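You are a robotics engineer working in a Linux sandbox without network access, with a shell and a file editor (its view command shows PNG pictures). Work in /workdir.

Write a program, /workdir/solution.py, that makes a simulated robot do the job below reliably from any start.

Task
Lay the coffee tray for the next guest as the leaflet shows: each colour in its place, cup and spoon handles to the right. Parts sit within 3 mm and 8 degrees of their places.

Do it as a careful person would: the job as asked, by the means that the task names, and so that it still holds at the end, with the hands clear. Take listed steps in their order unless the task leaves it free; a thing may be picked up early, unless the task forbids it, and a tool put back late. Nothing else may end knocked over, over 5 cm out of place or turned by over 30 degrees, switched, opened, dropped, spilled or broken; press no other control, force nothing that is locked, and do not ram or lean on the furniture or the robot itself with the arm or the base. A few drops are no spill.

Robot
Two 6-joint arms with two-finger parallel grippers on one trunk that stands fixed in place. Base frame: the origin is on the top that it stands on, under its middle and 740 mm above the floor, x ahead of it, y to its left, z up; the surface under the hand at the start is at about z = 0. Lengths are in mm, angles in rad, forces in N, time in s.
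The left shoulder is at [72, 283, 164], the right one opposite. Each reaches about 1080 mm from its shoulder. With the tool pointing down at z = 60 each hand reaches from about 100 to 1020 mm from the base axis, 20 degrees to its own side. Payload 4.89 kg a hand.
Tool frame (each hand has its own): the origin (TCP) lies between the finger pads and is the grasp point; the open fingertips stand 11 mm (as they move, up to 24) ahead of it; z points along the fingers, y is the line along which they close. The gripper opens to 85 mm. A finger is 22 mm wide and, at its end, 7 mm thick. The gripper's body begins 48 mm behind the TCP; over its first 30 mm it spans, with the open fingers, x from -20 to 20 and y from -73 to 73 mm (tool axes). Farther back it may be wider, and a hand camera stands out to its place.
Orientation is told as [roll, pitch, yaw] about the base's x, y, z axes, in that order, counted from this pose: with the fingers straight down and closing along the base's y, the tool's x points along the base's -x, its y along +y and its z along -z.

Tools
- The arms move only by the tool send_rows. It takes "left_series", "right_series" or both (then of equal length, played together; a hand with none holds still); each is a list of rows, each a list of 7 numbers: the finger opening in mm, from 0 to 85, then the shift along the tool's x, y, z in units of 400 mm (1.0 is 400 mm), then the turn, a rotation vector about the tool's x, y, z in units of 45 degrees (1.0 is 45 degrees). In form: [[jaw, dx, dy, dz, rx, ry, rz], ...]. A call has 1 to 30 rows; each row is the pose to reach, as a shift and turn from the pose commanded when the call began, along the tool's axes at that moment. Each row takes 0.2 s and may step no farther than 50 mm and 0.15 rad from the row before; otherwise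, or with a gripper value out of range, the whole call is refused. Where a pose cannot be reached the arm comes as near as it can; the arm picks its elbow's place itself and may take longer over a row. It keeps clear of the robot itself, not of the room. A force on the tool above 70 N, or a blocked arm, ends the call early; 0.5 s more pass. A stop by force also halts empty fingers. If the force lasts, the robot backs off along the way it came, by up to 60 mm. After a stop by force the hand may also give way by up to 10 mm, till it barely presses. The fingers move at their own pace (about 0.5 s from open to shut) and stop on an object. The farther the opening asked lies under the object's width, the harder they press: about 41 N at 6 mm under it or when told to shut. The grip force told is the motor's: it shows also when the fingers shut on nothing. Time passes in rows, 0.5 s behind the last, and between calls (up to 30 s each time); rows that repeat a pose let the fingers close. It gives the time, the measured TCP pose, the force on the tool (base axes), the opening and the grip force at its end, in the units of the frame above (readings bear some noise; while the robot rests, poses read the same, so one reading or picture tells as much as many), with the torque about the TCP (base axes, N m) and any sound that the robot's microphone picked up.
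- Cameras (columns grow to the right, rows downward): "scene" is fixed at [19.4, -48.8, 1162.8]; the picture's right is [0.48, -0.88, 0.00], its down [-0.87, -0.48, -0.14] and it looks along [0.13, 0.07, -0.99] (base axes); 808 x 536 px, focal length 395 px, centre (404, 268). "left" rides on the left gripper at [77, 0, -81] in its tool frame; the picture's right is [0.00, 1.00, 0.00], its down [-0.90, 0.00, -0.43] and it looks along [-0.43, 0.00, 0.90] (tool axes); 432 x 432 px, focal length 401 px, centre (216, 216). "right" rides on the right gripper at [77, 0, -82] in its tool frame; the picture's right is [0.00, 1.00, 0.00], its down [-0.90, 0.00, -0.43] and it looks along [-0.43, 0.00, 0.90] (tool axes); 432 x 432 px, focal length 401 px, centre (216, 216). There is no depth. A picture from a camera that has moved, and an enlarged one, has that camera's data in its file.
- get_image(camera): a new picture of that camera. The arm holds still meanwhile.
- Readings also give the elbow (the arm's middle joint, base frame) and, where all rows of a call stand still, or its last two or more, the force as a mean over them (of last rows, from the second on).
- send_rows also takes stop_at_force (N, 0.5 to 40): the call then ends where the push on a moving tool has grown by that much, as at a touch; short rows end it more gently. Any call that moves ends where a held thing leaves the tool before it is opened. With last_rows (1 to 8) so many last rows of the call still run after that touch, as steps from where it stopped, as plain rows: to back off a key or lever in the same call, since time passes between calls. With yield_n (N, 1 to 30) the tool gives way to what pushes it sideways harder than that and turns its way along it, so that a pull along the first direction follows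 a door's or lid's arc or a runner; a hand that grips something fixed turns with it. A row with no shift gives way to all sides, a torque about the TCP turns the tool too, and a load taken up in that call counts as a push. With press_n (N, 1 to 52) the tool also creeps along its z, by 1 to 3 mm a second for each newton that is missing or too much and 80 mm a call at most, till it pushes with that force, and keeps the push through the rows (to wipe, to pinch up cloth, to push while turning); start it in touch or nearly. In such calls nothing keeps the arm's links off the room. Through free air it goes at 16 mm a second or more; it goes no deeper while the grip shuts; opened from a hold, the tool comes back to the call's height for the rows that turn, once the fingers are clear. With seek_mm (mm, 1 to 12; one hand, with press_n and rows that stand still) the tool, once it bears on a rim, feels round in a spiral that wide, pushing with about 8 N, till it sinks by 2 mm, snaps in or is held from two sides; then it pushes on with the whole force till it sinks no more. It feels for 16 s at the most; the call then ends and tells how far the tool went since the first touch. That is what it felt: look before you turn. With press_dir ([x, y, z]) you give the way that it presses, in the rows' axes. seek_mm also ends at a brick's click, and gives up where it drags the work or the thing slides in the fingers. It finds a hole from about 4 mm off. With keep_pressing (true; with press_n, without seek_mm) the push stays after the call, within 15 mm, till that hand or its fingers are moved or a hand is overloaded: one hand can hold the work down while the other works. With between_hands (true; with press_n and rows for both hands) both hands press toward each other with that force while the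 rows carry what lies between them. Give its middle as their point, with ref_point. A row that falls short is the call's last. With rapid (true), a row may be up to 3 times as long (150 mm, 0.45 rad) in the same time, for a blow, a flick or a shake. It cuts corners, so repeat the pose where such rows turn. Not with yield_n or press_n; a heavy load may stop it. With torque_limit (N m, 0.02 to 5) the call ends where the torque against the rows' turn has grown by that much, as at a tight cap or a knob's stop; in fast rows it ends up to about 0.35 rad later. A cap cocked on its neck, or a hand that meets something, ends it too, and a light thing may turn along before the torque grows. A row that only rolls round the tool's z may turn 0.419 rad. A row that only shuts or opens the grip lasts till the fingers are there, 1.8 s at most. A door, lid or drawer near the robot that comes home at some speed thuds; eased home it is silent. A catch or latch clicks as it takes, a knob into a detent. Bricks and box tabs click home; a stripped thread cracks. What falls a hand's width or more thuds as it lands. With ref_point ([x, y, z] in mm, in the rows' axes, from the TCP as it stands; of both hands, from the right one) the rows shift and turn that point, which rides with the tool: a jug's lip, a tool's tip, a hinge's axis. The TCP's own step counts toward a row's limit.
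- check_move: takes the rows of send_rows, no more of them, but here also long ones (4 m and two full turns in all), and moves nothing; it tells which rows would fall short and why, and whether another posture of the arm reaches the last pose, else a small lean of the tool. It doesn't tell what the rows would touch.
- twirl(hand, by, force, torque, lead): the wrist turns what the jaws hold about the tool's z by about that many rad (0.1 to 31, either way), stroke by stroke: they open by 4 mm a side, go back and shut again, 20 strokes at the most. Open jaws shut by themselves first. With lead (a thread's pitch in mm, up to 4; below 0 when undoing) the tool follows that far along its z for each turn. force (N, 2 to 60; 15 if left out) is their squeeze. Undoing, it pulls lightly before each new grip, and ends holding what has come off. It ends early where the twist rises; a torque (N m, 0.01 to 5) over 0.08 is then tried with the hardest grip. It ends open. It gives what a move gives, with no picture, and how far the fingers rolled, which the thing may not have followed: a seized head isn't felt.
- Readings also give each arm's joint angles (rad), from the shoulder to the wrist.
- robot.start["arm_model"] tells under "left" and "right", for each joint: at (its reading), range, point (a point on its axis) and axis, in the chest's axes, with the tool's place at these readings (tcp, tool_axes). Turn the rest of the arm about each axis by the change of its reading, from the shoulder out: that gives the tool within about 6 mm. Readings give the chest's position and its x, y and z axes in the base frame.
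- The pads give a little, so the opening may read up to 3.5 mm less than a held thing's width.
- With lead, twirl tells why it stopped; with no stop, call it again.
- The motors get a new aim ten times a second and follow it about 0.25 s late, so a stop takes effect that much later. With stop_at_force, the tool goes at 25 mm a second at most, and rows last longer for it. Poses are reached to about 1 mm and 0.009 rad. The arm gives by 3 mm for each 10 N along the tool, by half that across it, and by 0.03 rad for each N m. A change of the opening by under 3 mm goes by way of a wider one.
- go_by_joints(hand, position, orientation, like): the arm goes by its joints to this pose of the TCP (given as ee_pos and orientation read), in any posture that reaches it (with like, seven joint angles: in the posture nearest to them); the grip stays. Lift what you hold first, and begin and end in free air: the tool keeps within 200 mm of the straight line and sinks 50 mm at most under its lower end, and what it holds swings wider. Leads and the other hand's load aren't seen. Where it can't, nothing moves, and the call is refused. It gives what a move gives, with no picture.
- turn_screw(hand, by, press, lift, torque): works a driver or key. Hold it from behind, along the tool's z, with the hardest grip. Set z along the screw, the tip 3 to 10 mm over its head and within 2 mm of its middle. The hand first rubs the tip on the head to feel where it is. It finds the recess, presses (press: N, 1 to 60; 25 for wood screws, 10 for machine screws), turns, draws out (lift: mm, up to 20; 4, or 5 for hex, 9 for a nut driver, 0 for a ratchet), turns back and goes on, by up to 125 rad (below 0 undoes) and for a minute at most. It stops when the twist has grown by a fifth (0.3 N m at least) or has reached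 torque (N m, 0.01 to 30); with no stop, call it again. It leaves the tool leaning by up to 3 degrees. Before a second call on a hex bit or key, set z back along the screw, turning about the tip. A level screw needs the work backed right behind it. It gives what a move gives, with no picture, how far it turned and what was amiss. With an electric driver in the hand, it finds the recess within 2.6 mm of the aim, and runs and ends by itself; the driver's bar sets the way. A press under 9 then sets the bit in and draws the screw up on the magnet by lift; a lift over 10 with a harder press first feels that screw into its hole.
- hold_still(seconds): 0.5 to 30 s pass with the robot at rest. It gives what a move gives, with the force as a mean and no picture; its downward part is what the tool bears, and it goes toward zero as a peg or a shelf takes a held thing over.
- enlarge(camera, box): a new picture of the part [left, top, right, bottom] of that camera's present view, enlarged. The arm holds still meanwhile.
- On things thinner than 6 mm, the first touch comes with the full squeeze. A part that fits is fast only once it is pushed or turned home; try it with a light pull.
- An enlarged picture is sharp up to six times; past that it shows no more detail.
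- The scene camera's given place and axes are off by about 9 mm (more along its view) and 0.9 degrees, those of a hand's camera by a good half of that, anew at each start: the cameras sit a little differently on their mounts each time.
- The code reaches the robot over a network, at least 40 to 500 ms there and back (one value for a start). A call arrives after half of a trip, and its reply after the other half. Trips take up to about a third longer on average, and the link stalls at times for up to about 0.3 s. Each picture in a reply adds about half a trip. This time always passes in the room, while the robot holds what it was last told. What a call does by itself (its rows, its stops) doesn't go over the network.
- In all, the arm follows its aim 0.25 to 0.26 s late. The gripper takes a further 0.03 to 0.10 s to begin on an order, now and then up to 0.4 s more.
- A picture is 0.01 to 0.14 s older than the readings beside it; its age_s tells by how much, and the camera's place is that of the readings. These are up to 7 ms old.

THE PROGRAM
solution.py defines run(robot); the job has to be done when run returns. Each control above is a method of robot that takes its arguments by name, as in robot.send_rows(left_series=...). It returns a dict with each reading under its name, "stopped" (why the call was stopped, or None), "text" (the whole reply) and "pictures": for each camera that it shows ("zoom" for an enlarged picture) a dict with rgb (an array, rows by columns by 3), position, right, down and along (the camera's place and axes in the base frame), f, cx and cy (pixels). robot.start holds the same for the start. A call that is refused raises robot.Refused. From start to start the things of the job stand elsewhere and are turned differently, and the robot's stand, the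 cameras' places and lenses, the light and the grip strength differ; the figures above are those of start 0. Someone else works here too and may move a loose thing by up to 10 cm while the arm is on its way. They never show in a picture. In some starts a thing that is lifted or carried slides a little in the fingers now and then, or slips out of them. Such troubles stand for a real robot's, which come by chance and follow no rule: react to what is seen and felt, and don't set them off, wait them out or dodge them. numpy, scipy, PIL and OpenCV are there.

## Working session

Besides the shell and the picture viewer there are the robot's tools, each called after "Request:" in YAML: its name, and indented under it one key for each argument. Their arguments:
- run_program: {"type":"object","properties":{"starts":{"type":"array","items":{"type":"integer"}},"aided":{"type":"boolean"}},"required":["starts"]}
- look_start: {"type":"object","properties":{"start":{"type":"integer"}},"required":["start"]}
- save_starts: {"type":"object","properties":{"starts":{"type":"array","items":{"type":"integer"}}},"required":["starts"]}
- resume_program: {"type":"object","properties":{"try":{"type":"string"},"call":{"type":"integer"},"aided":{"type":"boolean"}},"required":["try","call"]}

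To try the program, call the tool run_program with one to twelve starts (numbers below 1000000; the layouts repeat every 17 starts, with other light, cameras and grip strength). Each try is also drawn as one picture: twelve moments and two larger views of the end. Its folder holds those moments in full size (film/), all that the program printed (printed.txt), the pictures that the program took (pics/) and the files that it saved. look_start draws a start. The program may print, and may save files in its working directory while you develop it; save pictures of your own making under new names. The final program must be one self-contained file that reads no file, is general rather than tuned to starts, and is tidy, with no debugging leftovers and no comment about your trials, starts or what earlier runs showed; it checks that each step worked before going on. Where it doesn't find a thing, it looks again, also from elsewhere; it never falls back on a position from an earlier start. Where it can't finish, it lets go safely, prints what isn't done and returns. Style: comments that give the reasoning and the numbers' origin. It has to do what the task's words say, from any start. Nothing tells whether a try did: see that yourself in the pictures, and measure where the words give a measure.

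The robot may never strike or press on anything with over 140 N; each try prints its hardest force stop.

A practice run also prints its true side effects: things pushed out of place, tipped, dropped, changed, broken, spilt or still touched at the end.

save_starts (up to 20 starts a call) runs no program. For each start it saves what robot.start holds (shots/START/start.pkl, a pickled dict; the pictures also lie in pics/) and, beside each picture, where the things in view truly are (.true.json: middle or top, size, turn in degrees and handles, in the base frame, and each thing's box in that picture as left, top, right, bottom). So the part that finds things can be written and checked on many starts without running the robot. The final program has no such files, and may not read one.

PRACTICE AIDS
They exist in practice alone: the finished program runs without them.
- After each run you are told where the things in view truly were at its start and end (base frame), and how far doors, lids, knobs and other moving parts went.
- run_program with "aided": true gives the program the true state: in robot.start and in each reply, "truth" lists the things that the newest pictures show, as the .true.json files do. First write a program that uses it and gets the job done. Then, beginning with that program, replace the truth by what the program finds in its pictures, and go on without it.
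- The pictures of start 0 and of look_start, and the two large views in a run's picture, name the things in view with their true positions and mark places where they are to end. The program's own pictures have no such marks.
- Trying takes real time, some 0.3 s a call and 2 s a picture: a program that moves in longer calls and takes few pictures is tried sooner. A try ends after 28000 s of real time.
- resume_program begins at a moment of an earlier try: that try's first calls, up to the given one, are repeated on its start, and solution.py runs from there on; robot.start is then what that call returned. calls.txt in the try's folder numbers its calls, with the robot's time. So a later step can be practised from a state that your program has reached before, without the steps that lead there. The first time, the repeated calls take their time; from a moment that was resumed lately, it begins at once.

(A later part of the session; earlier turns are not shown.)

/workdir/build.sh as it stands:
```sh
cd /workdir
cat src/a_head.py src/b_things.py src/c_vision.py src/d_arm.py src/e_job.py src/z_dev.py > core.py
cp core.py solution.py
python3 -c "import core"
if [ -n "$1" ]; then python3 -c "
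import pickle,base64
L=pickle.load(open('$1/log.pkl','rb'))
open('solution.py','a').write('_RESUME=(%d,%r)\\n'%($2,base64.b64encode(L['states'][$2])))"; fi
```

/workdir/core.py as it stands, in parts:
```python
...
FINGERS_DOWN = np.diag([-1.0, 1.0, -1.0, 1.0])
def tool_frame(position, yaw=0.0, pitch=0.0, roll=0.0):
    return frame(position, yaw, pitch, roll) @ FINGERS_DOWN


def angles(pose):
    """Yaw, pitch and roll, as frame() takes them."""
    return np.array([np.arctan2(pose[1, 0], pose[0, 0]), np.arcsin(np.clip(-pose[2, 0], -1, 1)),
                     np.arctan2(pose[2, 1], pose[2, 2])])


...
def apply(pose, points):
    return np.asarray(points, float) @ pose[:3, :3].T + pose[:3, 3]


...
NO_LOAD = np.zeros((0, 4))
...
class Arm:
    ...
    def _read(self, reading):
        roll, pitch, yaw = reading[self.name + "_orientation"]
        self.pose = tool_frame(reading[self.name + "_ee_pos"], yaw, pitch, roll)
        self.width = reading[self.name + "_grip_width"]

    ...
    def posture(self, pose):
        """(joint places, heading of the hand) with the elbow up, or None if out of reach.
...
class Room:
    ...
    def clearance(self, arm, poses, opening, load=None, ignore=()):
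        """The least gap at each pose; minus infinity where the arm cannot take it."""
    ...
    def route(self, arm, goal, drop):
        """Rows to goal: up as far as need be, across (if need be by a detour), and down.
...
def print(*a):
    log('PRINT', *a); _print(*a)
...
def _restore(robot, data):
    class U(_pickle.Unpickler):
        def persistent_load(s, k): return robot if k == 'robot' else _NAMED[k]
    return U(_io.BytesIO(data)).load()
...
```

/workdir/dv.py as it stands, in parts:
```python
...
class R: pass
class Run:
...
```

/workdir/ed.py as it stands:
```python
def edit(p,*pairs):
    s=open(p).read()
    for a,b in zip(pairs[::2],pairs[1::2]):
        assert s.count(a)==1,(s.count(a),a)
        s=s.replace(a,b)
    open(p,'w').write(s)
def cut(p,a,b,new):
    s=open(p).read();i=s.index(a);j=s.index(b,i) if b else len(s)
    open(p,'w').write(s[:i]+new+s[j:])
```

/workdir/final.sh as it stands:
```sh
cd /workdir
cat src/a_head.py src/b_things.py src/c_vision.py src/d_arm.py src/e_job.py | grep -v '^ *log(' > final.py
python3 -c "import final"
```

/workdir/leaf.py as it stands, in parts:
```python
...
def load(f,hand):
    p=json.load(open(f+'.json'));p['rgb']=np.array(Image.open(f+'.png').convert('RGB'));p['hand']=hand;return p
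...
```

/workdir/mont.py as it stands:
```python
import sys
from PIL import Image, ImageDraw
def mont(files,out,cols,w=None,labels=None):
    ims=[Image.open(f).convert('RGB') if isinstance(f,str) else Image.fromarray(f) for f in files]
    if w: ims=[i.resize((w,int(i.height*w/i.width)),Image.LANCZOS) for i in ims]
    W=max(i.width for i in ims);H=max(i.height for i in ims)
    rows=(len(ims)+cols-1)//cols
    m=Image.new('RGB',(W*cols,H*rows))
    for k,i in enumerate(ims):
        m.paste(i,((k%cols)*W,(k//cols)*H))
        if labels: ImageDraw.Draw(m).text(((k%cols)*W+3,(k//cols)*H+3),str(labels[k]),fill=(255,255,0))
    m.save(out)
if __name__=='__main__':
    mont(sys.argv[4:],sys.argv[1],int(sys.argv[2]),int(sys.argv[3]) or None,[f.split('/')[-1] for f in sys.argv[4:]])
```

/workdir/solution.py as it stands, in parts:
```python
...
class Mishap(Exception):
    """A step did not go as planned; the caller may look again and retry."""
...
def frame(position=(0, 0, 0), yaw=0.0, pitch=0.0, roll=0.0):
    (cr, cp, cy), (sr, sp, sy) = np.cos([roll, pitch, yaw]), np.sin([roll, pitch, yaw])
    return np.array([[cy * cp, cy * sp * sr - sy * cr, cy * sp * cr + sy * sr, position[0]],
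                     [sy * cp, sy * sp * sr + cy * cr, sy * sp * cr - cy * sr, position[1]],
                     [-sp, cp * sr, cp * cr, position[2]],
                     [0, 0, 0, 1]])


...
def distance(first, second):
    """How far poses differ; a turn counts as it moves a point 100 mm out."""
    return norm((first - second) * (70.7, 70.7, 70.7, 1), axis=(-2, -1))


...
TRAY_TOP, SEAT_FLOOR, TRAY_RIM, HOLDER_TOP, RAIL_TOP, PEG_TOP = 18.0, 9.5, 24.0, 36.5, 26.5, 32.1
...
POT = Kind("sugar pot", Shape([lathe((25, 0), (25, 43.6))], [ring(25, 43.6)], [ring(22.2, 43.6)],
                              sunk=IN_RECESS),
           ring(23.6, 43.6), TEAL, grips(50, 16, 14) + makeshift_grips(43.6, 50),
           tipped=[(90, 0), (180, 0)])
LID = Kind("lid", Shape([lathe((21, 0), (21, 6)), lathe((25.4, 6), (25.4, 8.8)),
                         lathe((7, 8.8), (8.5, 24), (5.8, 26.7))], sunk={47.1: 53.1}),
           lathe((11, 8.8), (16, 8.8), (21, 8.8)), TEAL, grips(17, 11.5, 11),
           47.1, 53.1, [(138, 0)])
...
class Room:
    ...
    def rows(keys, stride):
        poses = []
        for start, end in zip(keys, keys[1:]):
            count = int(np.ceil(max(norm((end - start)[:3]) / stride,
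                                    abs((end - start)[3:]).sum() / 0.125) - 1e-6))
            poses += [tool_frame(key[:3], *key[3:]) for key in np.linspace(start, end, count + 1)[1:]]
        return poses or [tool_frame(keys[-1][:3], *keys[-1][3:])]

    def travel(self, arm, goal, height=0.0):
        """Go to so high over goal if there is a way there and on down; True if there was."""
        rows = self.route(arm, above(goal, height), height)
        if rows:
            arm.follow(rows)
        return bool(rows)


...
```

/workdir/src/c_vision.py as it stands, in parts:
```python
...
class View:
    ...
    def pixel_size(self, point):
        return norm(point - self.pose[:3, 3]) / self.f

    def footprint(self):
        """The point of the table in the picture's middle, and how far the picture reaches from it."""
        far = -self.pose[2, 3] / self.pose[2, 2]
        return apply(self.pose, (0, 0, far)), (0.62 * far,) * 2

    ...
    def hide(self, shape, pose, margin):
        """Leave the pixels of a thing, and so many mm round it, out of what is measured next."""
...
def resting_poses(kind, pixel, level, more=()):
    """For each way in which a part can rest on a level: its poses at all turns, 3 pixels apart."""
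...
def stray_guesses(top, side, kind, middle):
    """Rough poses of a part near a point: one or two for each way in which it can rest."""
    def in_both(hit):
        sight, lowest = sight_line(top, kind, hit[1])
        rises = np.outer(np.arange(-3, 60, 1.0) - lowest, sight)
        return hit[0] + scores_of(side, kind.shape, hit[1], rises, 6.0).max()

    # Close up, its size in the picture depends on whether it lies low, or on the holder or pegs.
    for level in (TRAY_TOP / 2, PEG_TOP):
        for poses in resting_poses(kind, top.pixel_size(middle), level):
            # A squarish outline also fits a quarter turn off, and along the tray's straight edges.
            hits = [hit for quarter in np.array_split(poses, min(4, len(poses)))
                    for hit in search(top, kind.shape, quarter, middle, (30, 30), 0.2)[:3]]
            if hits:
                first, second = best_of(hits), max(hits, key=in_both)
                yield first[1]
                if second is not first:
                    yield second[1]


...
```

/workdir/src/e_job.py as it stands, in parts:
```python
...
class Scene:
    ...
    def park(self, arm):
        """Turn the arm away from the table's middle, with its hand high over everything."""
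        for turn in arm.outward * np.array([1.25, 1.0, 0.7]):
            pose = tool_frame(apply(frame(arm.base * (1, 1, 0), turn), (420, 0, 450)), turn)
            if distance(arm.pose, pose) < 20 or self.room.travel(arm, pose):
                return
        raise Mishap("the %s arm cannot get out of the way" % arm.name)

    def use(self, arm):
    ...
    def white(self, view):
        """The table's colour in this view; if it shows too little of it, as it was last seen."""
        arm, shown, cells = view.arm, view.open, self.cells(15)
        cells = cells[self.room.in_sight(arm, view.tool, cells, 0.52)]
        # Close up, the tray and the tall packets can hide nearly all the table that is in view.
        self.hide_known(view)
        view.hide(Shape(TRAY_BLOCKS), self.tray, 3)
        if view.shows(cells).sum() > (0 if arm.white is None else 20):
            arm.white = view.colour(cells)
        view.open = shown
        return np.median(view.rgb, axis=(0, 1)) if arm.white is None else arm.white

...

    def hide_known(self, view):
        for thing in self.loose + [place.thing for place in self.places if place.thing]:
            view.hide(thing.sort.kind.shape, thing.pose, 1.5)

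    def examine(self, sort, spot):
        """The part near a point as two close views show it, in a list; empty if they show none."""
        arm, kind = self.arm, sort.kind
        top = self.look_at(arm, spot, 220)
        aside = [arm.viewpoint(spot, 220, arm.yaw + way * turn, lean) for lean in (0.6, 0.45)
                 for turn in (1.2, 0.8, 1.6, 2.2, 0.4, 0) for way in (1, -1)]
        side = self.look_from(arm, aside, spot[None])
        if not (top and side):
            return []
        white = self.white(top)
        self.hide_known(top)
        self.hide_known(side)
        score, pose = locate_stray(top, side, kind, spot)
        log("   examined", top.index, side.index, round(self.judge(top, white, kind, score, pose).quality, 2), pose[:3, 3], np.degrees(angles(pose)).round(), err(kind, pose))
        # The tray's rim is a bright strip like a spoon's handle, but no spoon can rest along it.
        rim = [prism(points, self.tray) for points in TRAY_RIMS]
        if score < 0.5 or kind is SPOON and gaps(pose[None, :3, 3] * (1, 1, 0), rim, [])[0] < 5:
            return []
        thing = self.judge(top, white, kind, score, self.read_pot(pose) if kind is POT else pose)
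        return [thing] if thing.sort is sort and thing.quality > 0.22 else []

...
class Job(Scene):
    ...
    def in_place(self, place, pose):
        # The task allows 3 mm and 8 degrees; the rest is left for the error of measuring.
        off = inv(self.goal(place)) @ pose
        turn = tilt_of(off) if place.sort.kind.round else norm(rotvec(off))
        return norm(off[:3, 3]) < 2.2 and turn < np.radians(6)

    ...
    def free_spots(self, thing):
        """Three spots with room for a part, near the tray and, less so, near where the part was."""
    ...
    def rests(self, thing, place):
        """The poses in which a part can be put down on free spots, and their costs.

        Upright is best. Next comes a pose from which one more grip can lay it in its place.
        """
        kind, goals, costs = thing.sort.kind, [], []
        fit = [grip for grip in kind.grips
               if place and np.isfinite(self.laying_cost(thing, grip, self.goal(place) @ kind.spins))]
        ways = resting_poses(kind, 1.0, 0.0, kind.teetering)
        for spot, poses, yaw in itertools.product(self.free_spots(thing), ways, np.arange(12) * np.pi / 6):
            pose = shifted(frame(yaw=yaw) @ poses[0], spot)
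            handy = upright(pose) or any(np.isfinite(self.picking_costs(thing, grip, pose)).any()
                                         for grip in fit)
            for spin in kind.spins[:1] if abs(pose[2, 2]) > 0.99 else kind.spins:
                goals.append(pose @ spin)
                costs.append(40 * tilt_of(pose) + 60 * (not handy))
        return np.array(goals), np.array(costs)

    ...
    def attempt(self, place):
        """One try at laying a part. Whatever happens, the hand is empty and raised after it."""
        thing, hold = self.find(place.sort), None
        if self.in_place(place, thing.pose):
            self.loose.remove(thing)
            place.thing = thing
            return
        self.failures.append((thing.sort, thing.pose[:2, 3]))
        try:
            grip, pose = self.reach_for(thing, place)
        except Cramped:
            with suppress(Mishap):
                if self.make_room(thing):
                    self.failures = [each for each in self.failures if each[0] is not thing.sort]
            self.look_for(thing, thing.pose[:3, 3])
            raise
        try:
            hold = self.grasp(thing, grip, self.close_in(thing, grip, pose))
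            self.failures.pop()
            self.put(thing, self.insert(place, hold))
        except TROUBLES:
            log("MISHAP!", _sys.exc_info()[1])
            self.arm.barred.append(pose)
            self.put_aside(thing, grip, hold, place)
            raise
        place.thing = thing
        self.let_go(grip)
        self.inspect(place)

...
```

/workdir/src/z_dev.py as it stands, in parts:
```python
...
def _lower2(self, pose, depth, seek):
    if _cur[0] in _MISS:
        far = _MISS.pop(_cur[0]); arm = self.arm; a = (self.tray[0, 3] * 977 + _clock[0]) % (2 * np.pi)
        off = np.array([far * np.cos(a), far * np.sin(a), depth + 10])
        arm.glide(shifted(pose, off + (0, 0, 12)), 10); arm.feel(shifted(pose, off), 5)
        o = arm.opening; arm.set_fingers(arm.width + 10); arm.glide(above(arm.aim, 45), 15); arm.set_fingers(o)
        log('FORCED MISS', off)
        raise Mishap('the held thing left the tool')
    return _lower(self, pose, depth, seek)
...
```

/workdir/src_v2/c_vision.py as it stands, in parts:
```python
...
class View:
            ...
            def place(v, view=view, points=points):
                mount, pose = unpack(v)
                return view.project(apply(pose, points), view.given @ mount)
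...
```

```bash
cd /workdir && python3 - <<'E'
from ed import edit
edit('src/e_job.py','''        self.hide_known(view)
        middle, half = view.footprint()
        for poses in resting_poses(kind, view.pixel_size(middle), TRAY_TOP / 2):
''','''        self.hide_known(view, kind)
        middle, half = view.footprint()
        on_pot = [[frame((0, 0, LID.floor))]] if kind is LID else []
        for poses in resting_poses(kind, view.pixel_size(middle), TRAY_TOP / 2) + on_pot:
''',
'''    def hide_known(self, view):
        for thing in self.loose + [place.thing for place in self.places if place.thing]:
            view.hide(thing.sort.kind.shape, thing.pose, 1.5)
''','''    def hide_known(self, view, sought=None):
        """Hide the known parts, but not the pot while the lid is sought: it may lie askew on it."""
        for thing in self.loose + [place.thing for place in self.places if place.thing]:
            if not (sought is LID and thing.sort.kind is POT):
                view.hide(thing.sort.kind.shape, thing.pose, 1.5)
''',
'''        self.hide_known(top)
        self.hide_known(side)
''','''        self.hide_known(top, kind)
        self.hide_known(side, kind)
''',
'''        if self.in_place(place, thing.pose):
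            self.loose.remove(thing)
''','''        # A part may have fallen right into its seat; only touch tells whether a lid is fully home.
        if self.in_place(place, thing.pose) and place.sort.kind is not LID:
            self.loose.remove(thing)
''')
edit('src/c_vision.py','''    # Close up, its size in the picture depends on whether it lies low, or on the holder or pegs.
    for level in (TRAY_TOP / 2, PEG_TOP):
''','''    # Close up, its size in the picture depends on whether it lies low, on the pegs or on the pot.
    for level in {TRAY_TOP / 2, PEG_TOP, max(PEG_TOP, kind.floor)}:
''')
E
sh build.sh runs/038_start171 354 && echo "_MISS = {'lid': 9}; _STOP='lid'" >> solution.py
```

```text
(no output)
```

Request:
resume_program:
  try: "038_start171"
  call: 354
  aided: true

```text
start 171: the program ran to its end; ended at 699 s after 49 calls; force stops 0; side effects: none; picture: runs/039_start171/film.png
truly, at the start (base frame, mm): tea packet middle [328.0, -340.0, 38.0], turned -90.0 degrees; tea packet middle [373.0, -340.0, 38.0], turned -90.0 degrees; tea packet middle [283.0, -340.0, 38.0], turned -90.0 degrees; coffee capsule middle [347.0, -257.0, 15.0], turned -38.0 degrees; coffee capsule middle [465.0, -417.0, 15.0], turned 7.0 degrees; coffee capsule middle [417.0, -299.0, 15.0], turned -156.0 degrees; coffee capsule middle [219.0, -371.0, 15.0], turned -98.0 degrees; milk pot middle [209.0, -257.0, 14.0], turned -86.0 degrees; milk pot middle [76.0, -213.0, 14.0], turned -177.0 degrees; sugar pot middle [279.0, 373.0, 22.0], turned 167.0 degrees; sugar pot lid middle [12.0, 144.0, 14.0], turned 40.0 degrees; espresso cup middle [343.0, 260.0, 28.0], turned 77.0 degrees; espresso cup middle [472.0, 262.0, 28.0], turned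 -30.0 degrees; espresso spoon middle [207.0, 263.0, 15.0], turned -90.0 degrees; espresso spoon middle [243.0, 263.0, 15.0], turned -90.0 degrees; leaflet middle [573.0, -24.0, 133.0], turned -88.0 degrees
truly, at the end (base frame, mm): tea packet middle [387.0, 118.0, 52.0], turned -90.0 degrees; tea packet middle [388.0, 45.0, 52.0], turned -90.0 degrees; tea packet middle [388.0, -25.0, 52.0], turned -90.0 degrees; coffee capsule middle [318.0, 130.0, 24.0], turned -8.0 degrees; coffee capsule middle [318.0, 78.0, 24.0], turned 67.0 degrees; coffee capsule middle [318.0, 26.0, 24.0], turned -102.0 degrees; coffee capsule middle [318.0, -26.0, 24.0], turned -23.0 degrees; milk pot middle [304.0, -149.0, 23.0], turned -87.0 degrees; milk pot middle [303.0, -95.0, 23.0], turned 138.0 degrees; sugar pot middle [372.0, -134.0, 31.0], turned 117.0 degrees; sugar pot lid middle [372.0, -135.0, 60.0], turned 80.0 degrees; espresso cup middle [343.0, 260.0, 28.0], turned 77.0 degrees; espresso cup middle [472.0, 262.0, 28.0], turned -30.0 degrees; espresso spoon middle [207.0, 263.0, 15.0], turned -90.0 degrees; espresso spoon middle [243.0, 263.0, 15.0], turned -90.0 degrees; coffee tray middle [306.0, -10.0, 19.0], turned -90.0 degrees
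Traceback (most recent call last):
  File "solution.py", line 2359, in run
    _real_run(p)
    ~~~~~~~~~^^^
  File "solution.py", line 2225, in run
    job.lay_all()
    ~~~~~~~~~~~^^
  File "solution.py", line 2211, in lay_all
    self.lay(place)
    ~~~~~~~~^^^^^^^
  File "solution.py", line 2286, in _lay2
    if place.name == _STOP: raise SystemError('stop')
                            ^^^^^^^^^^^^^^^^^^^^^^^^^
SystemError: stop

real 87 cpu 13 views 8 rss 163
```

```bash
cd /workdir && cp final_035.py solution.py; cut -c1-160 $(ls -d runs/039*)/dev.txt | head -50
```

```text
   0.0 == lid
   0.0    checkpoint 354
 617.8 plan left True 0.1 [-105.   -0.    0.]
 620.8   close 0 0.84 0.74 [ 11.83 144.23   0.  ] [ 0.45 -0.39] -90.0 TRUE-est [ 0.2 -0.2  0.7] yaw  tilt 0
 625.7   grip 16.2 [ 0.01  0.9  -0.51]
 633.1      in hand 0.68 [-0.   0.  -0.2] -0.0 | 0.67 [-0.2  0.3  0.3] 0.9 |
 633.1   held 1 0.68 [ 0.02 -0.04  0.2 ] [ 0. -0.  0.] 16.2 TRUE-est [-0.1 -0.1  0.8] yaw  tilt 0
 633.1   tray 0.99 [0.53 0.11] -0.05
 641.0 FORCED MISS [-8.99 -0.43 16.  ]
 641.0 MISHAP! the held thing left the tool
 646.4    lead 2 0.77 [ 369.06 -133.2    60.45] 0
 659.7      stray ['0.75 t0 z47', '0.74 t0 z47', '0.73 t14 z47', '0.73 t13 z47']
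 659.7    examined 3 4 0.73 [ 367.48 -133.16   47.1 ] [-1. -0.  0.] TRUE-est [ 1.5 -0.8  2.5] yaw  tilt 18
 659.7 MISHAP the held thing left the tool
 678.8 plan right True 0.0 [44. -0.  0.]
 680.2   close 5 0.57 0.48 [ 368.19 -132.66   47.1 ] [0.71 0.5 ] -1.0 TRUE-est [ 0.8 -1.3  2.5] yaw  tilt 18
 684.9   grip 16.2 [-0.35 -0.38 -0.71]
 688.1      in hand 0.37 [  0.3  -0.4 -21.7] 0.0 | 0.73 [1.5 1.4 0.2] 2.3 |
 688.1   held 6 0.73 [-2.06 -0.02 -0.16] [-0.   2.3 -0. ] 16.2 TRUE-est [-0.2 -0.7  0.1] yaw  tilt 2
 688.1   tray 0.94 [-0.08  0.35] 0.06
 691.3   over [-0.43  0.76  8.76] [-0.15  0.27  8.91]
 693.6   down [-0.43 -0.24 -0.14]
 698.9   tray 0.96 [-0.2   0.05] 0.06
 698.9   laid lid 7 0.93 0.92 [-1.07 -0.12] 0.0 TRUE-est [ 0.6 -0.6 -0.5] yaw  tilt 0
 698.9 Traceback (most recent call last):
  File "solution.py", line 2359, in run
    _real_run(p)
    ~~~~~~~~~^^^
  File "solution.py", line 2225, in run
    job.lay_all()
    ~~~~~~~~~~~^^
  File "solution.py", line 2211, in lay_all
    self.lay(place)
    ~~~~~~~~^^^^^^^
  File "solution.py", line 2286, in _lay2
    if place.name == _STOP: raise SystemError('stop')
                            ^^^^^^^^^^^^^^^^^^^^^^^^^
SystemError: stop
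```

```bash
cd /workdir && sed -i 's/far = _MISS.pop(_cur\[0\]); arm/far = np.atleast_1d(_MISS.pop(_cur[0])); far = far[int(_clock[0] * 10) % len(far)]; arm/' src/z_dev.py && sh build.sh && echo "_MISS = {'tea packet 3': (9, 14), 'capsule 2': (14, 20), 'milk pot 1': (13, 19), 'sugar pot': (16, 24), 'lid': (4, 16, 24), 'cup 1': (5, 18), 'spoon 1': (4, 12)}" >> solution.py
```

```text
(no output)
```

Request:
run_program:
  starts: [170,173,175,177]
  aided: true

```text
start 170: the program ran to its end; ended at 2563 s after 1315 calls; force stops 0; side effects: none; picture: runs/040_start170/film.png
truly, at the start (base frame, mm): tea packet middle [283.0, -240.0, 38.0], turned -90.0 degrees; coffee capsule middle [3.0, -271.0, 15.0], turned -12.0 degrees; coffee capsule middle [194.0, -186.0, 15.0], turned 5.0 degrees; coffee capsule middle [389.0, -139.0, 15.0], turned -18.0 degrees; milk pot middle [170.0, -253.0, 14.0], turned -43.0 degrees; milk pot middle [316.0, -344.0, 14.0], turned -136.0 degrees; sugar pot middle [3.0, 207.0, 22.0], turned -48.0 degrees; sugar pot lid middle [453.0, 467.0, 14.0], turned -20.0 degrees; espresso cup middle [400.0, 358.0, 28.0], turned -53.0 degrees; espresso cup middle [343.0, 495.0, 28.0], turned 109.0 degrees; espresso spoon middle [207.0, 363.0, 15.0], turned -90.0 degrees; espresso spoon middle [243.0, 363.0, 15.0], turned -90.0 degrees; leaflet middle [584.0, 119.0, 133.0], turned -90.0 degrees; coffee tray middle [306.0, 90.0, 19.0], turned -90.0 degrees
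truly, at the end (base frame, mm): tea packet middle [388.0, 74.0, 52.0], turned -90.0 degrees; coffee capsule middle [318.0, 125.0, 24.0], turned 5.0 degrees; coffee capsule middle [318.0, 74.0, 24.0], turned -2.0 degrees; milk pot middle [303.0, 5.0, 23.0], turned -72.0 degrees; milk pot middle [302.0, -49.0, 23.0], turned -90.0 degrees; sugar pot middle [373.0, -34.0, 31.0], turned -16.0 degrees; sugar pot lid middle [332.0, -52.0, 44.0], turned -76.0 degrees; espresso cup middle [245.0, 114.0, 37.0], turned -90.0 degrees; espresso cup middle [244.0, 209.0, 37.0], turned -90.0 degrees; espresso spoon middle [255.0, -16.0, 28.0], turned -90.0 degrees; espresso spoon middle [221.0, -17.0, 28.0], turned -90.0 degrees; light bulb middle [228.0, 825.0, 36.0], turned -90.0 degrees; opal tube middle [348.0, 825.0, 45.0], turned -90.0 degrees
Not done: lid (it was not found).
real 2720 cpu 874 views 337 rss 576

start 173: the program ran to its end; ended at 1046 s after 625 calls; force stops 0; side effects: none; picture: runs/040_start173/film.png
truly, at the start (base frame, mm): tea packet middle [378.0, -290.0, 38.0], turned -90.0 degrees; tea packet middle [423.0, -290.0, 38.0], turned -90.0 degrees; tea packet middle [333.0, -290.0, 38.0], turned -90.0 degrees; coffee capsule middle [532.0, -224.0, 15.0], turned 125.0 degrees; coffee capsule middle [128.0, 11.0, 15.0], turned -22.0 degrees; coffee capsule middle [236.0, -226.0, 15.0], turned -161.0 degrees; coffee capsule middle [521.0, -302.0, 15.0], turned -22.0 degrees; milk pot middle [235.0, -340.0, 14.0], turned 134.0 degrees; milk pot middle [490.0, -406.0, 14.0], turned -155.0 degrees; sugar pot middle [574.0, 305.0, 22.0], turned -6.0 degrees; sugar pot lid middle [478.0, 370.0, 14.0], turned -106.0 degrees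; espresso cup middle [369.0, 354.0, 28.0], turned 77.0 degrees; espresso cup middle [460.0, 469.0, 28.0], turned 129.0 degrees; espresso spoon middle [257.0, 313.0, 15.0], turned -90.0 degrees; espresso spoon middle [293.0, 313.0, 15.0], turned -90.0 degrees; leaflet middle [626.0, 42.0, 133.0], turned -90.0 degrees
truly, at the end (base frame, mm): tea packet middle [439.0, 168.0, 52.0], turned -90.0 degrees; tea packet middle [438.0, 96.0, 52.0], turned -90.0 degrees; coffee capsule middle [368.0, 180.0, 24.0], turned 158.0 degrees; coffee capsule middle [368.0, 127.0, 24.0], turned -9.0 degrees; coffee capsule middle [368.0, 76.0, 24.0], turned -146.0 degrees; coffee capsule middle [369.0, 24.0, 24.0], turned 24.0 degrees; milk pot middle [353.0, -46.0, 23.0], turned 131.0 degrees; sugar pot middle [422.0, -84.0, 31.0], turned -9.0 degrees; espresso cup middle [295.0, 159.0, 37.0], turned -90.0 degrees; espresso cup middle [295.0, 64.0, 37.0], turned -90.0 degrees; espresso spoon middle [304.0, -67.0, 28.0], turned -90.0 degrees; espresso spoon middle [271.0, -67.0, 28.0], turned -90.0 degrees; light bulb middle [278.0, 775.0, 36.0], turned -90.0 degrees
The tray is laid.
real 1016 cpu 289 views 124 rss 275

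start 175: the program ran to its end; ended at 3723 s after 1501 calls; force stops 0; side effects: none; picture: runs/040_start175/film.png
truly, at the start (base frame, mm): tea packet middle [378.0, -290.0, 38.0], turned -90.0 degrees; tea packet middle [423.0, -290.0, 38.0], turned -90.0 degrees; tea packet middle [333.0, -290.0, 38.0], turned -90.0 degrees; coffee capsule middle [419.0, -212.0, 15.0], turned -19.0 degrees; coffee capsule middle [139.0, -90.0, 15.0], turned 168.0 degrees; coffee capsule middle [154.0, -156.0, 15.0], turned 84.0 degrees; coffee capsule middle [137.0, -307.0, 15.0], turned -89.0 degrees; milk pot middle [195.0, -254.0, 14.0], turned -164.0 degrees; milk pot middle [414.0, -414.0, 14.0], turned -176.0 degrees; sugar pot middle [147.0, 149.0, 22.0], turned -96.0 degrees; sugar pot lid middle [512.0, 274.0, 14.0], turned -20.0 degrees; espresso cup middle [434.0, 338.0, 28.0], turned -95.0 degrees; espresso cup middle [368.0, 449.0, 28.0], turned -108.0 degrees; espresso spoon middle [257.0, 313.0, 15.0], turned -90.0 degrees; espresso spoon middle [293.0, 313.0, 15.0], turned -90.0 degrees; leaflet middle [602.0, -23.0, 133.0], turned -85.0 degrees
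truly, at the end (base frame, mm): tea packet middle [475.0, 17.0, 25.0], turned -87.0 degrees; sugar pot middle [417.0, -86.0, 31.0], turned -96.0 degrees; sugar pot lid middle [417.0, -86.0, 60.0], turned -36.0 degrees; lamp shade middle [438.0, 625.0, 54.0], turned -90.0 degrees; leaflet middle [637.0, 900.0, 133.0], turned -90.0 degrees
hing.pose, kind.middle), 25 + abs(kind.points).max())
  File "solution.py", line 1111, in enlarge
    return self.look([left, top, left + 2 * half, top + 2 * half])
           ~~~~~~~~~^^^^^^^^^^^^^^^^^^^^^^^^^^^^^^^^^^^^^^^^^^^^^^
  File "solution.py", line 1105, in look
    return View(self.robot.enlarge(camera=self.name, box=box)["pictures"]["zoom"], self)
                ~~~~~~~~~~~~~~~~~~^^^^^^^^^^^^^^^^^^^^^^^^^^^
  File "solution.py", line 2340, in g
    if s.n > _MAX: raise SystemError("too many calls")
                   ^^^^^^^^^^^^^^^^^^^^^^^^^^^^^^^^^^^
SystemError: too many calls

real 3874 cpu 1247 views 395 rss 646

start 177: the program ran to its end; ended at 3581 s after 1501 calls; force stops 0; side effects: none; picture: runs/040_start177/film.png
truly, at the start (base frame, mm): tea packet middle [378.0, -290.0, 38.0], turned -90.0 degrees; tea packet middle [423.0, -290.0, 38.0], turned -90.0 degrees; tea packet middle [333.0, -290.0, 38.0], turned -90.0 degrees; coffee capsule middle [179.0, -119.0, 15.0], turned 27.0 degrees; coffee capsule middle [92.0, -162.0, 15.0], turned -157.0 degrees; coffee capsule middle [444.0, -199.0, 15.0], turned -79.0 degrees; coffee capsule middle [522.0, -304.0, 15.0], turned 85.0 degrees; milk pot middle [103.0, -250.0, 14.0], turned -39.0 degrees; milk pot middle [435.0, -394.0, 14.0], turned -68.0 degrees; sugar pot lid middle [238.0, 427.0, 14.0], turned -6.0 degrees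; espresso cup middle [399.0, 322.0, 28.0], turned 57.0 degrees; espresso cup middle [525.0, 454.0, 28.0], turned -160.0 degrees; espresso spoon middle [257.0, 313.0, 15.0], turned -90.0 degrees; espresso spoon middle [293.0, 313.0, 15.0], turned -90.0 degrees; leaflet middle [610.0, 113.0, 133.0], turned -92.0 degrees; lamp shade middle [438.0, 625.0, 54.0], turned -90.0 degrees
truly, at the end (base frame, mm): tea packet middle [438.0, 168.0, 52.0], turned -91.0 degrees; tea packet middle [438.0, 95.0, 52.0], turned -90.0 degrees; coffee capsule middle [369.0, 179.0, 24.0], turned 11.0 degrees; coffee capsule middle [367.0, 129.0, 24.0], turned -172.0 degrees; sugar pot middle [139.0, 84.0, 22.0], turned -45.0 degrees; sugar pot lid middle [424.0, -95.0, 29.0], turned -59.0 degrees; espresso cup middle [294.0, 159.0, 37.0], turned -90.0 degrees; espresso cup middle [294.0, 64.0, 37.0], turned -90.0 degrees; espresso spoon middle [271.0, -67.0, 28.0], turned -90.0 degrees; coffee tray middle [355.0, 40.0, 19.0], turned -90.0 degrees
ook_from
    if self.room.travel(arm, pose):
       ~~~~~~~~~~~~~~~~^^^^^^^^^^^
  File "solution.py", line 1262, in travel
    arm.follow(rows)
    ~~~~~~~~~~^^^^^^
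  File "solution.py", line 2322, in _follow2
    return _follow(self, poses)
  File "solution.py", line 1068, in follow
    stopped = self.send(part)
  File "solution.py", line 1047, in send
    reading = self.robot.send_rows(**self.series(poses), **options)
  File "solution.py", line 2340, in g
    if s.n > _MAX: raise SystemError("too many calls")
                   ^^^^^^^^^^^^^^^^^^^^^^^^^^^^^^^^^^^
SystemError: too many calls

real 3478 cpu 959 views 381 rss 629
```

```bash
cd /workdir && cp final_035.py solution.py; for d in runs/040*; do echo "## $d"; grep "== \|MISHAP \|FORCED\|TRAY MOVED\|seek" $d/dev.txt | cut -c1-70 | awk '{printf "%s; ", $0}' | sed 's/  */ /g; s/the held thing left the tool/left/g' | cut -c1-1800; echo; done
```

```text
## runs/040_start170
 115.0 == tea packet 1; 146.5 == tea packet 2; 173.2 == tea packet 3; 195.0 FORCED MISS [-6.83 5.86 27.5 ]; 219.3 MISHAP left; 247.9 == capsule 1; 277.4 == capsule 2; 313.2 FORCED MISS [12.6 6.11 18.5 ]; 331.1 MISHAP left; 369.0 == capsule 3; 412.5 == capsule 4; 444.8 seek [-0.79 -2.45 2.97]; 449.5 == milk pot 1; 473.9 FORCED MISS [ -4.34 -12.25 18.5 ]; 492.8 MISHAP left; 521.4 == milk pot 2; 549.0 == sugar pot; 587.1 FORCED MISS [ -9.52 -12.86 18.5 ]; 628.9 MISHAP left; 653.4 == lid; 680.5 FORCED MISS [-21.23 -11.2 16. ]; 717.5 MISHAP left; 780.9 MISHAP the fingers touched something; 1115.0 MISHAP the right arm cannot get out of the way; 1500.9 MISHAP the grip missed; 1549.3 MISHAP neither hand can grip it; 1600.2 MISHAP the grip missed; 1661.4 MISHAP it is not where it was seen; 1728.7 MISHAP the grip missed; 1728.7 == cup 1; 1768.8 FORCED MISS [-0.38 -4.99 18.5 ]; 1809.4 MISHAP left; 1859.1 == cup 2; 1891.8 == spoon 1; 1915.5 FORCED MISS [ 1.3 3.78 15.6 ]; 1934.8 MISHAP left; 1959.8 == spoon 2; 1987.3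 == review; 1990.2 TRAY MOVED [ 0.17 -0.4 ] -0.02; 2004.1 == lid; 2061.5 MISHAP it is not where it was seen; 2465.1 MISHAP neither hand can grip it; 2536.5 MISHAP it is not where it was seen; 2536.5 MISHAP it was not found; 2536.5 == review; 

## runs/040_start173
 99.6 == tea packet 1; 126.9 == tea packet 2; 152.8 == tea packet 3; 174.3 FORCED MISS [ 8.97 0.73 27.5 ]; 200.0 MISHAP left; 227.0 == capsule 1; 259.6 == capsule 2; 283.6 FORCED MISS [-8.98 10.74 18.5 ]; 300.4 MISHAP left; 338.5 == capsule 3; 375.6 == capsule 4; 410.9 == milk pot 1; 434.7 FORCED MISS [-10.18 8.09 18.5 ]; 453.2 MISHAP left; 480.7 == milk pot 2; 507.6 == sugar pot; 546.7 FORCED MISS [ 9.01 13.23 18.5 ]; 576.0 MISHAP left; 599.1 == lid; 624.4 FORCED MISS [-10.76 -11.84 16. ]; 641.3 MISHAP left; 667.7 == cup 1; 699.5 FORCED MISS [-4.93 0.82 18.5 ]; 822.6 MISHAP left; 872.8 seek [-0.97 0.71 2.17]; 877.6 == cup 2; 924.0 == spoon 1; 948.2 FORCED MISS [ 6.99 9.76 15.6 ]; 967.3 MISHAP left; 993.0 == spoon 2; 1022.9 == review; 

## runs/040_start175
 150.6 == tea packet 1; 187.2 == tea packet 2; 220.2 == tea packet 3; 247.2 FORCED MISS [-3.3 -8.37 27.5 ]; 316.1 MISHAP left; 566.4 MISHAP neither hand can grip it; 830.9 MISHAP neither hand can grip it; 1085.6 MISHAP neither hand can grip it; 1538.4 MISHAP the right arm cannot get out of the way; 2082.2 MISHAP neither hand can grip it; 2158.9 MISHAP neither hand can grip it; 2236.9 MISHAP neither hand can grip it; 2236.9 == capsule 1; 2288.9 == capsule 2; 2324.1 FORCED MISS [ 7.54 11.8 18.5 ]; 2345.1 MISHAP left; 2390.4 == capsule 3; 2439.5 == capsule 4; 2475.9 == milk pot 1; 2505.6 FORCED MISS [12.77 2.45 18.5 ]; 2528.0 MISHAP left; 2562.0 == milk pot 2; 2588.5 TRAY MOVED [0.28 0.03] 0.02; 2609.6 == sugar pot; 2650.0 FORCED MISS [14.98 -5.62 18.5 ]; 2686.1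 MISHAP left; 2716.4 == lid; 2747.6 FORCED MISS [-23.73 -3.62 16. ]; 2807.4 MISHAP left; 2871.4 MISHAP it cannot be laid as it is held; 2909.2 == cup 1; 2947.9 FORCED MISS [-3.45 3.62 18.5 ]; 2991.9 MISHAP left; 3051.4 == cup 2; 3093.4 == spoon 1; 3123.6 FORCED MISS [-3.77 1.33 15.6 ]; 3185.6 MISHAP left; 3241.4 seek [-0.24 0.93 5.15]; 3247.3 TRAY MOVED [-0.27 0.12] -0.02; 3283.0 seek [-0.75 0.5 7.79]; 3288.7 TRAY MOVED [-0.7 -0.58] -0.16; 3324.6 seek [-2.52 -1.85 6.06]; 3363.9 MISHAP it would not go into its seat; 3417.0 seek [-3.21 -2.94 3.22]; 3425.7 TRAY MOVED [ 2.54 -0.36] -0.4; 3449.9 MISHAP it does not sit in its place; 3536.3 MISHAP the grip missed; 3573.6 TRAY MOVED [-5.02 0.37] -0.46; 3658.1 MISHAP it does not sit in its place; 3692.2 == spoon 2; 

## runs/040_start177
 140.0 == tea packet 1; 179.4 == tea packet 2; 213.4 == tea packet 3; 242.2 FORCED MISS [-5.9 6.79 27.5 ]; 271.0 MISHAP left; 309.5 == capsule 1; 347.5 == capsule 2; 385.9 FORCED MISS [ 9.55 17.57 18.5 ]; 406.9 MISHAP left; 453.1 == capsule 3; 500.0 == capsule 4; 546.3 seek [ 1.26 1.2 -1.9 ]; 552.5 == milk pot 1; 583.8 FORCED MISS [ -6.44 -11.29 18.5 ]; 606.0 MISHAP left; 641.4 == milk pot 2; 676.3 == sugar pot; 718.9 FORCED MISS [21.46 10.74 18.5 ]; 754.5 MISHAP left; 787.7 == lid; 822.6 FORCED MISS [-11.07 -21.3 16. ]; 869.2 MISHAP left; 933.1 MISHAP the grip missed; 1359.9 MISHAP it cannot be laid as it is held; 1421.4 MISHAP the grip missed; 1704.4 MISHAP neither hand can grip it; 1751.8 MISHAP neither hand can grip it; 2197.2 MISHAP neither hand can grip it; 2246.2 MISHAP neither hand can grip it; 2246.2 == cup 1; 2285.8 FORCED MISS [-17.67 3.41 18.5 ]; 2330.2 MISHAP left; 2387.0 == cup 2; 2437.9 == spoon 1; 2472.2 FORCED MISS [-0.73 3.93 15.6 ]; 2537.1 MISHAP left; 2582.6 seek [-2.12 -3.39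 2.94]; 2592.0 TRAY MOVED [-0.36 -0.17] -0.11; 2592.0 == spoon 2; 2630.5 TRAY MOVED [-0.41 0.1 ] -0.07; 2630.5 == review; 2656.6 == lid; 3141.4 MISHAP the grip missed; 3199.5 MISHAP the grip missed; 3247.2 MISHAP neither hand can grip it; 3295.0 MISHAP neither hand can grip it; 3374.6 MISHAP it cannot be laid as it is held; 3446.8 MISHAP the grip missed; 
```

```bash
cd /workdir && grep -B6 -A3 "MISHAP the right arm cannot" runs/040_start170/dev.txt runs/040_start175/dev.txt | cut -d- -f2- | cut -c1-190; awk '/== spoon 1/{f=1} f' runs/040_start175/dev.txt | grep -v "stray\| lead \| zoom \| over " | cut -c1-150 | head -48
```

```text
1053.0    lead 137 0.57 [329.83 -54.42  60.45] 0
1065.3      stray ['0.24 t109 z-3', '0.22 t138 z18', '0.22 t0 z36', '0.22 t0 z18']
1065.3    examined 138 139 0.2 [348.96 -46.99  22.78] [  67.   56. -126.] TRUE-est [-2.5 -2.3 26.6] yaw  tilt 70
1065.3    lead 137 0.54 [352.86 -43.76  22.35] 0
1075.2      stray ['0.24 t138 z18', '0.23 t10 z6', '0.22 t5 z4', '0.22 t146 z6']
1075.2    examined 140 141 0.12 [340.17 -67.97  41.54] [-29.  42. 180.] TRUE-est [ 1.7 12.7 13.4] yaw  tilt 70
runs/040_start170/dev.txt:1115.0 MISHAP the right arm cannot get out of the way
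1178.4    zoom 151 lid 0.2 [401.68 370.38] [('cup', 0.59)]
1178.4    zoom 152 lid 0.12 [350.12 501.57] [('cup', 0.7)]
1213.7    zoom 159 lid 0.13 [393.21 338.11] [('cup', 0.58)]
-
1235.4    lead 162 0.29 [468.52  -8.1   37.  ] 90
1248.1      stray ['0.58 t123 z1', '0.58 t123 z1', '0.58 t123 z1', '0.55 t124 z13']
1248.1    examined 167 168 0.54 [444.95  21.45  39.37] [ -90.   -0. -123.] TRUE-est [ 2.3 -2.4  5.3] yaw 2.8 tilt 133
1248.1    lead 162 0.35 [460.21  50.45  37.  ] 90
1260.9      stray ['0.52 t90 z0', '0.52 t91 z1', '0.52 t92 z1', '0.52 t92 z1']
1260.9    examined 169 170 0.17 [433.85  56.4   28.  ] [ 124.   90. -146.] TRUE-est [41.1 -4.5 -1. ] yaw 149.2 tilt 133
runs/040_start175/dev.txt:1538.4 MISHAP the right arm cannot get out of the way
2022.5    zoom 222 tea packet 0.32 [483.16  17.4 ] []
2022.5    lead 221 0.5 [471.72  25.02  13.5 ] 90
2043.7      stray ['0.45 t91 z-2', '0.38 t104 z21', '0.37 t108 z12', '0.36 t7 z3']
3093.4 == spoon 1
3093.4    checkpoint 1208
3097.4 plan left True 4.2 [-90.  15.   0.]
3100.8   close 322 0.88 0.79 [257.44 311.82  13.  ] [-0.05 -0.02] -89.6 TRUE-est [-0.4  1.  -0.5] yaw -0.4 tilt 0
3105.9   grip 8.1 [-0.    0.37  0.2 ]
3114.8      in hand 0.89 [ 0.2  0.1 -0.3] 0.0 | 0.90 [0.2 0.  0.2] 1.1 |
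3114.8   held 323 0.89 [0.03 0.2  0.28] [-0.  0. -0.] 8.1 TRUE-est [0.4 1.2 0.2] yaw -0.2 tilt 1
3114.8   tray 0.89 [-0.44 -0.05] -0.01
3123.6 FORCED MISS [-3.77  1.33 15.6 ]
3123.6 MISHAP! the held thing left the tool
3149.0    examined 325 326 0.27 [ 431.83 -273.24   18.  ] [-90.  -0.   0.] TRUE-est [-129.8  208.1   11.5] yaw 0.2 tilt 90
3161.6    examined 327 328 0.31 [440.39  45.36  26.5 ] [-90.  -0.   0.] TRUE-est [-138.4 -110.5    3. ] yaw 0.3 tilt 90
3173.7    examined 329 330 0.35 [ 291.03 -145.21   14.61] [ -0.   1. -65.] TRUE-est [11.1 77.9 16.3] yaw -89.9 tilt 90
3185.6    examined 331 332 0.19 [244.81  78.5    0.  ] [90. -0.  0.] TRUE-est [  57.2 -143.3   29.5] yaw 180.0 tilt 90
3185.6 MISHAP the held thing left the tool
3195.5 plan left True 1.1 [-92.  -0.   0.]
3198.8   close 333 0.89 0.86 [292.64 312.05  13.  ] [-0.24 -0.39] -90.5 TRUE-est [ 0.4  0.8 -0.5] yaw 0.5 tilt 0
3204.0   grip 8.3 [0.26 0.74 0.98]
3213.0      in hand 0.72 [ 0.1 -0.4 -1.6] 0.0 | 0.86 [0.3 0.8 1. ] -0.3 |
3213.0   held 334 0.72 [-0.44  0.1   1.55] [ 0.  0. -0.] 8.3 TRUE-est [0.1 1.2 2.4] yaw 0.1 tilt 1
3213.0   tray 0.96 [-0.37 -0.14] 0.0
3218.6   down [ 0.56 -1.07  8.75]
3221.2   down [-0.54  0.73  8.85]
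3223.9   down [-0.34  0.73  8.85]
3241.4    call 1272 SAYS ['the left tool went since the first touch: [-0.1, 0.4, -3.7]']
3241.4   seek [-0.24  0.93  5.15]
3247.3 refind tray 0.608450717593077
3247.3 TRAY MOVED [-0.27  0.12] -0.02
3254.8      in hand 0.69 [ 0.2 -0.2  4.1] 0.0 | 0.79 [ 0.2 -0.2  2.1] 3.5 |
3254.8   held 336 0.69 [-0.19  0.19 -4.14] [-0.  0. -0.] 8.3 TRUE-est [-0.3  1.5 -0.5] yaw 0.3 tilt 5
3254.8   tray 0.99 [-0.09 -0.31] -0.0
3260.2   down [0.25 0.2  9.39]
3262.9   down [0.35 0.6  8.79]
3265.5   down [ 0.05 -0.6   8.69]
3283.0    call 1287 SAYS ['the left tool went since the first touch: [-0.9, 0.9, -0.6]']
3283.0   seek [-0.75  0.5   7.79]
3288.7 refind tray 0.6368404550800738
3288.7 TRAY MOVED [-0.7  -0.58] -0.16
3296.6      in hand 0.65 [-0.1 -0.3  0.6] 0.0 | 0.82 [ 0.   0.2 -1. ] 5.0 |
3296.6   held 338 0.65 [-0.29 -0.09 -0.58] [ 0.  0. -0.] 8.3 TRUE-est [ 0.1  1.8 -1. ] yaw 0.0 tilt 6
3296.6   tray 0.98 [ 0.19 -0.27] -0.13
3301.8   down [ 0.88 -0.65  8.56]
3304.5   down [ 0.08 -0.25  8.76]
3307.1   down [-0.82 -0.15  8.56]
3324.6    call 1302 SAYS ['the left tool went since the first touch: [-1.6, -1.8, -2.4]']
3324.6   seek [-2.52 -1.85  6.06]
3326.3 MISHAP! it would not go into its seat
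3340.4   set down [463.1 378.3  24.2] 0
```

```bash
cd /workdir && cat > t77.py <<'E'
from dv import *
import builtins,time
P=builtins.print
core._out=open('/dev/null','w')
for d,t in (('runs/040_start170',1115.0),('runs/040_start175',1538.4)):
    r=Run(d)
    cs=[c for c in r.calls if c[3].get('clock',1e9)<=t+.05]
    n=cs[-1][0]
    P(d,n,[(c[0],c[1],c[3]['text'][:150] if c[1]=='check_move' else '') for c in r.calls if n-1<=c[0]<=n+10])
    job=core._restore(r.robot,r.L['states'][max(k for k in r.L['states'] if k<=n)])
    last=[c for c in cs if 'right_ee_pos' in c[3]][-1][3]
    for a in job.arms: a._read(last); a.aim=a.pose; a.load=NO_LOAD; a.opening=85.
    arm=job.arms[1]
    P(arm.pose[:3,3],np.degrees(angles(arm.pose@FINGERS_DOWN)),last['right_joint angles'],job.arms[0].pose[:3,3],job.tray[:3,3])
    P('posture',arm.posture(arm.pose) and arm.posture(arm.pose)[1],job.room.clearance(arm,[arm.pose],85))
    pickle.dump((r.L['start'],r.L['states'][max(k for k in r.L['states'] if k<=n)],last),open('park_%s.pkl'%d[-3:],'wb'))
    arm.reaches=lambda *a:True
    for turn in arm.outward*np.array([1.25,1,.7]):
        pose = tool_frame(apply(frame(arm.base * (1, 1, 0), turn), (420, 0, 450)), turn)
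        P(turn,job.room.route(arm,pose,0) is not None)
E
python3 t77.py 2>&1 | cut -c1-900
```

```text
runs/040_start170 612 [(611, 'check_move', 'every row is in reach'), (612, 'send_rows', ''), (613, 'get_image', ''), (614, 'check_move', 'every row is in reach'), (615, 'send_rows', ''), (616, 'send_rows', ''), (617, 'get_image', ''), (618, 'check_move', 'every row is in reach'), (619, 'send_rows', ''), (620, 'get_image', ''), (621, 'check_move', 'every row is in reach'), (622, 'send_rows', '')]
[-41.3 351.  262.7] [-120.09   19.88    0.  ] [1.583, 0.543, 0.0, 1.199, 2.042, 1.747, -2.63] [192.4 817.5 447.1] [306.16  90.34   0.  ]
posture 4.187185307179586 [29.51]
-1.25 False
-1.0 False
-0.7 False
runs/040_start175 604 [(603, 'send_rows', ''), (604, 'send_rows', ''), (605, 'get_image', ''), (606, 'check_move', 'every row is in reach'), (607, 'send_rows', ''), (608, 'get_image', ''), (609, 'check_move', 'every row is in reach'), (610, 'send_rows', ''), (611, 'get_image', ''), (612, 'check_move', 'every row is in reach'), (613, 'send_rows', ''), (614, 'get_image', '')]
[671.4 270.7 261.6] [-120.03   19.82    0.  ] [0.667, 0.956, 0.0, 0.49, 1.77, 1.445, 2.782] [193.9 818.9 450.6] [356.17  39.74   0.  ]
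posture -2.095 [16.32]
-1.25 False
-1.0 False
-0.7 False
```

```bash
cd /workdir && python3 - <<'E'
from ed import edit
edit('src/e_job.py','''        for turn in arm.outward * np.array([1.25, 1.0, 0.7]):
            pose = tool_frame(apply(frame(arm.base * (1, 1, 0), turn), (420, 0, 450)), turn)
            if distance(arm.pose, pose) < 20 or self.room.travel(arm, pose):
                return
        raise Mishap("the %s arm cannot get out of the way" % arm.name)
''','''        def swing(*turns):
            poses = [tool_frame(apply(frame(arm.base * (1, 1, 0), turn), (420, 0, 450)), turn)
                     for turn in arm.outward * np.array(turns)]
            return any(distance(arm.pose, pose) < 20 or self.room.travel(arm, pose) for pose in poses)

        # From far over on the other side, the hand may have to come back in two stages.
        aside = (1.25, 1.0, 0.7)
        if not (swing(*aside) or swing(0, -0.6, -1.2) and swing(*aside)):
            raise Mishap("the %s arm cannot get out of the way" % arm.name)
''')
E
sh build.sh; cp final_035.py solution.py; cat > t78.py <<'E'
from dv import *
import builtins,time
P=builtins.print
core._out=open('/dev/null','w')
for s in ('170','175'):
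    start,state,last=pickle.load(open('park_%s.pkl'%s,'rb'))
    rob=R(); rob.start=start
    job=core._restore(rob,state)
    for a in job.arms: a._read(last); a.aim=a.pose; a.load=NO_LOAD; a.opening=85.
    arm=job.arms[1]; arm.reaches=lambda *a:True
    def follow(rows): arm.pose=arm.aim=rows[-1]; P('  moved',len(rows),rows[-1][:3,3],job.room.clearance(arm,rows,85).min())
    arm.follow=follow
    t=time.time()
    try: job.park(arm); P('ok',time.time()-t)
    except Mishap as m: P(m,time.time()-t)
E
python3 t78.py
```

```text
  moved 38 [ 480.1 -419.9  450. ] 17.660006756212198
  moved 14 [ 192.54 -818.47  450.  ] 164.33688339327495
ok 9.47737741470337
  moved 31 [212.29 -28.64 450.  ] 21.19710371497689
  moved 23 [ 192.54 -818.67  450.  ] 43.4734885198676
ok 6.249286413192749
```

```bash
cd /workdir && sh final.sh && awk 'length>105 {print FILENAME": "FNR": "$0}' final.py; grep -n "log(\|_sys\|truth\|checkpoint\|open(" final.py; python3 -m pyflakes final.py 2>&1 | head; cat > lint.py <<'E'
import ast,builtins,collections,symtable
src=open('final.py').read(); t=ast.parse(src)
loads=collections.Counter(n.id for n in ast.walk(t) if isinstance(n,ast.Name) and isinstance(n.ctx,ast.Load))
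attrs=collections.Counter(n.attr for n in ast.walk(t) if isinstance(n,ast.Attribute) and isinstance(n.ctx,ast.Load))
import final
for n in ast.walk(t):
    if isinstance(n,(ast.FunctionDef,ast.ClassDef)) and not loads[n.name] and not attrs[n.name]: print('unused def',n.name)
    if isinstance(n,ast.Attribute) and isinstance(n.ctx,ast.Store) and not attrs[n.attr]: print('unused attr',n.attr)
    if isinstance(n,ast.FunctionDef):
        st={m.id for m in ast.walk(n) if isinstance(m,ast.Name) and isinstance(m.ctx,ast.Store)}|{a.arg for a in n.args.args}
        ld={m.id for m in ast.walk(n) if isinstance(m,ast.Name) and isinstance(m.ctx,ast.Load)}
        if st-ld-{'_'}: print('unused local',n.name,st-ld-{'_'})
for k in vars(final):
    if not k.startswith('__') and not loads[k]: print('unused global',k)
def walk(s):
    for y in s.get_symbols():
        if y.is_global() and y.is_referenced() and not hasattr(final,y.get_name()) and not hasattr(builtins,y.get_name()): print('undefined',y.get_name())
    for c in s.get_children(): walk(c)
walk(symtable.symtable(src,'f','exec'))
E
python3 lint.py; wc -l final.py
```

```text
final.py: 1867:         for spot, poses, yaw in itertools.product(self.free_spots(thing), ways, np.arange(12) * np.pi / 6):
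591:    logs = np.log((colour / white + 0.2) / 1.2)
python3.13: No module named pyflakes
unused def __post_init__
unused def __init__
unused def __init__
unused def __init__
unused def __init__
undefined y
undefined x
undefined side
undefined seat
undefined radius
undefined slot
undefined rail
undefined s
undefined lean
undefined past
undefined grip
undefined askew
undefined lowest
undefined extra
undefined yaw
undefined more
2204 final.py
```

```bash
cd /workdir && python3 - <<'E'
from ed import edit
s=open('src/e_job.py').read()
if 'ways, np.arange(12) * np.pi / 6):' in s:
    edit('src/e_job.py','''        ways = resting_poses(kind, 1.0, 0.0, kind.teetering)
        for spot, poses, yaw in itertools.product(self.free_spots(thing), ways, np.arange(12) * np.pi / 6):
''','''        ways, yaws = resting_poses(kind, 1.0, 0.0, kind.teetering), np.arange(12) * np.pi / 6
        for spot, poses, yaw in itertools.product(self.free_spots(thing), ways, yaws):
''')
E
sh final.sh && awk 'length>105' final.py; cp final.py solution.py && cp final.py final_041.py && rm -rf src_v6 && cp -r src src_v6 && grep -c "swing\|on_pot\|snug_grips" solution.py
```

```text
7
```

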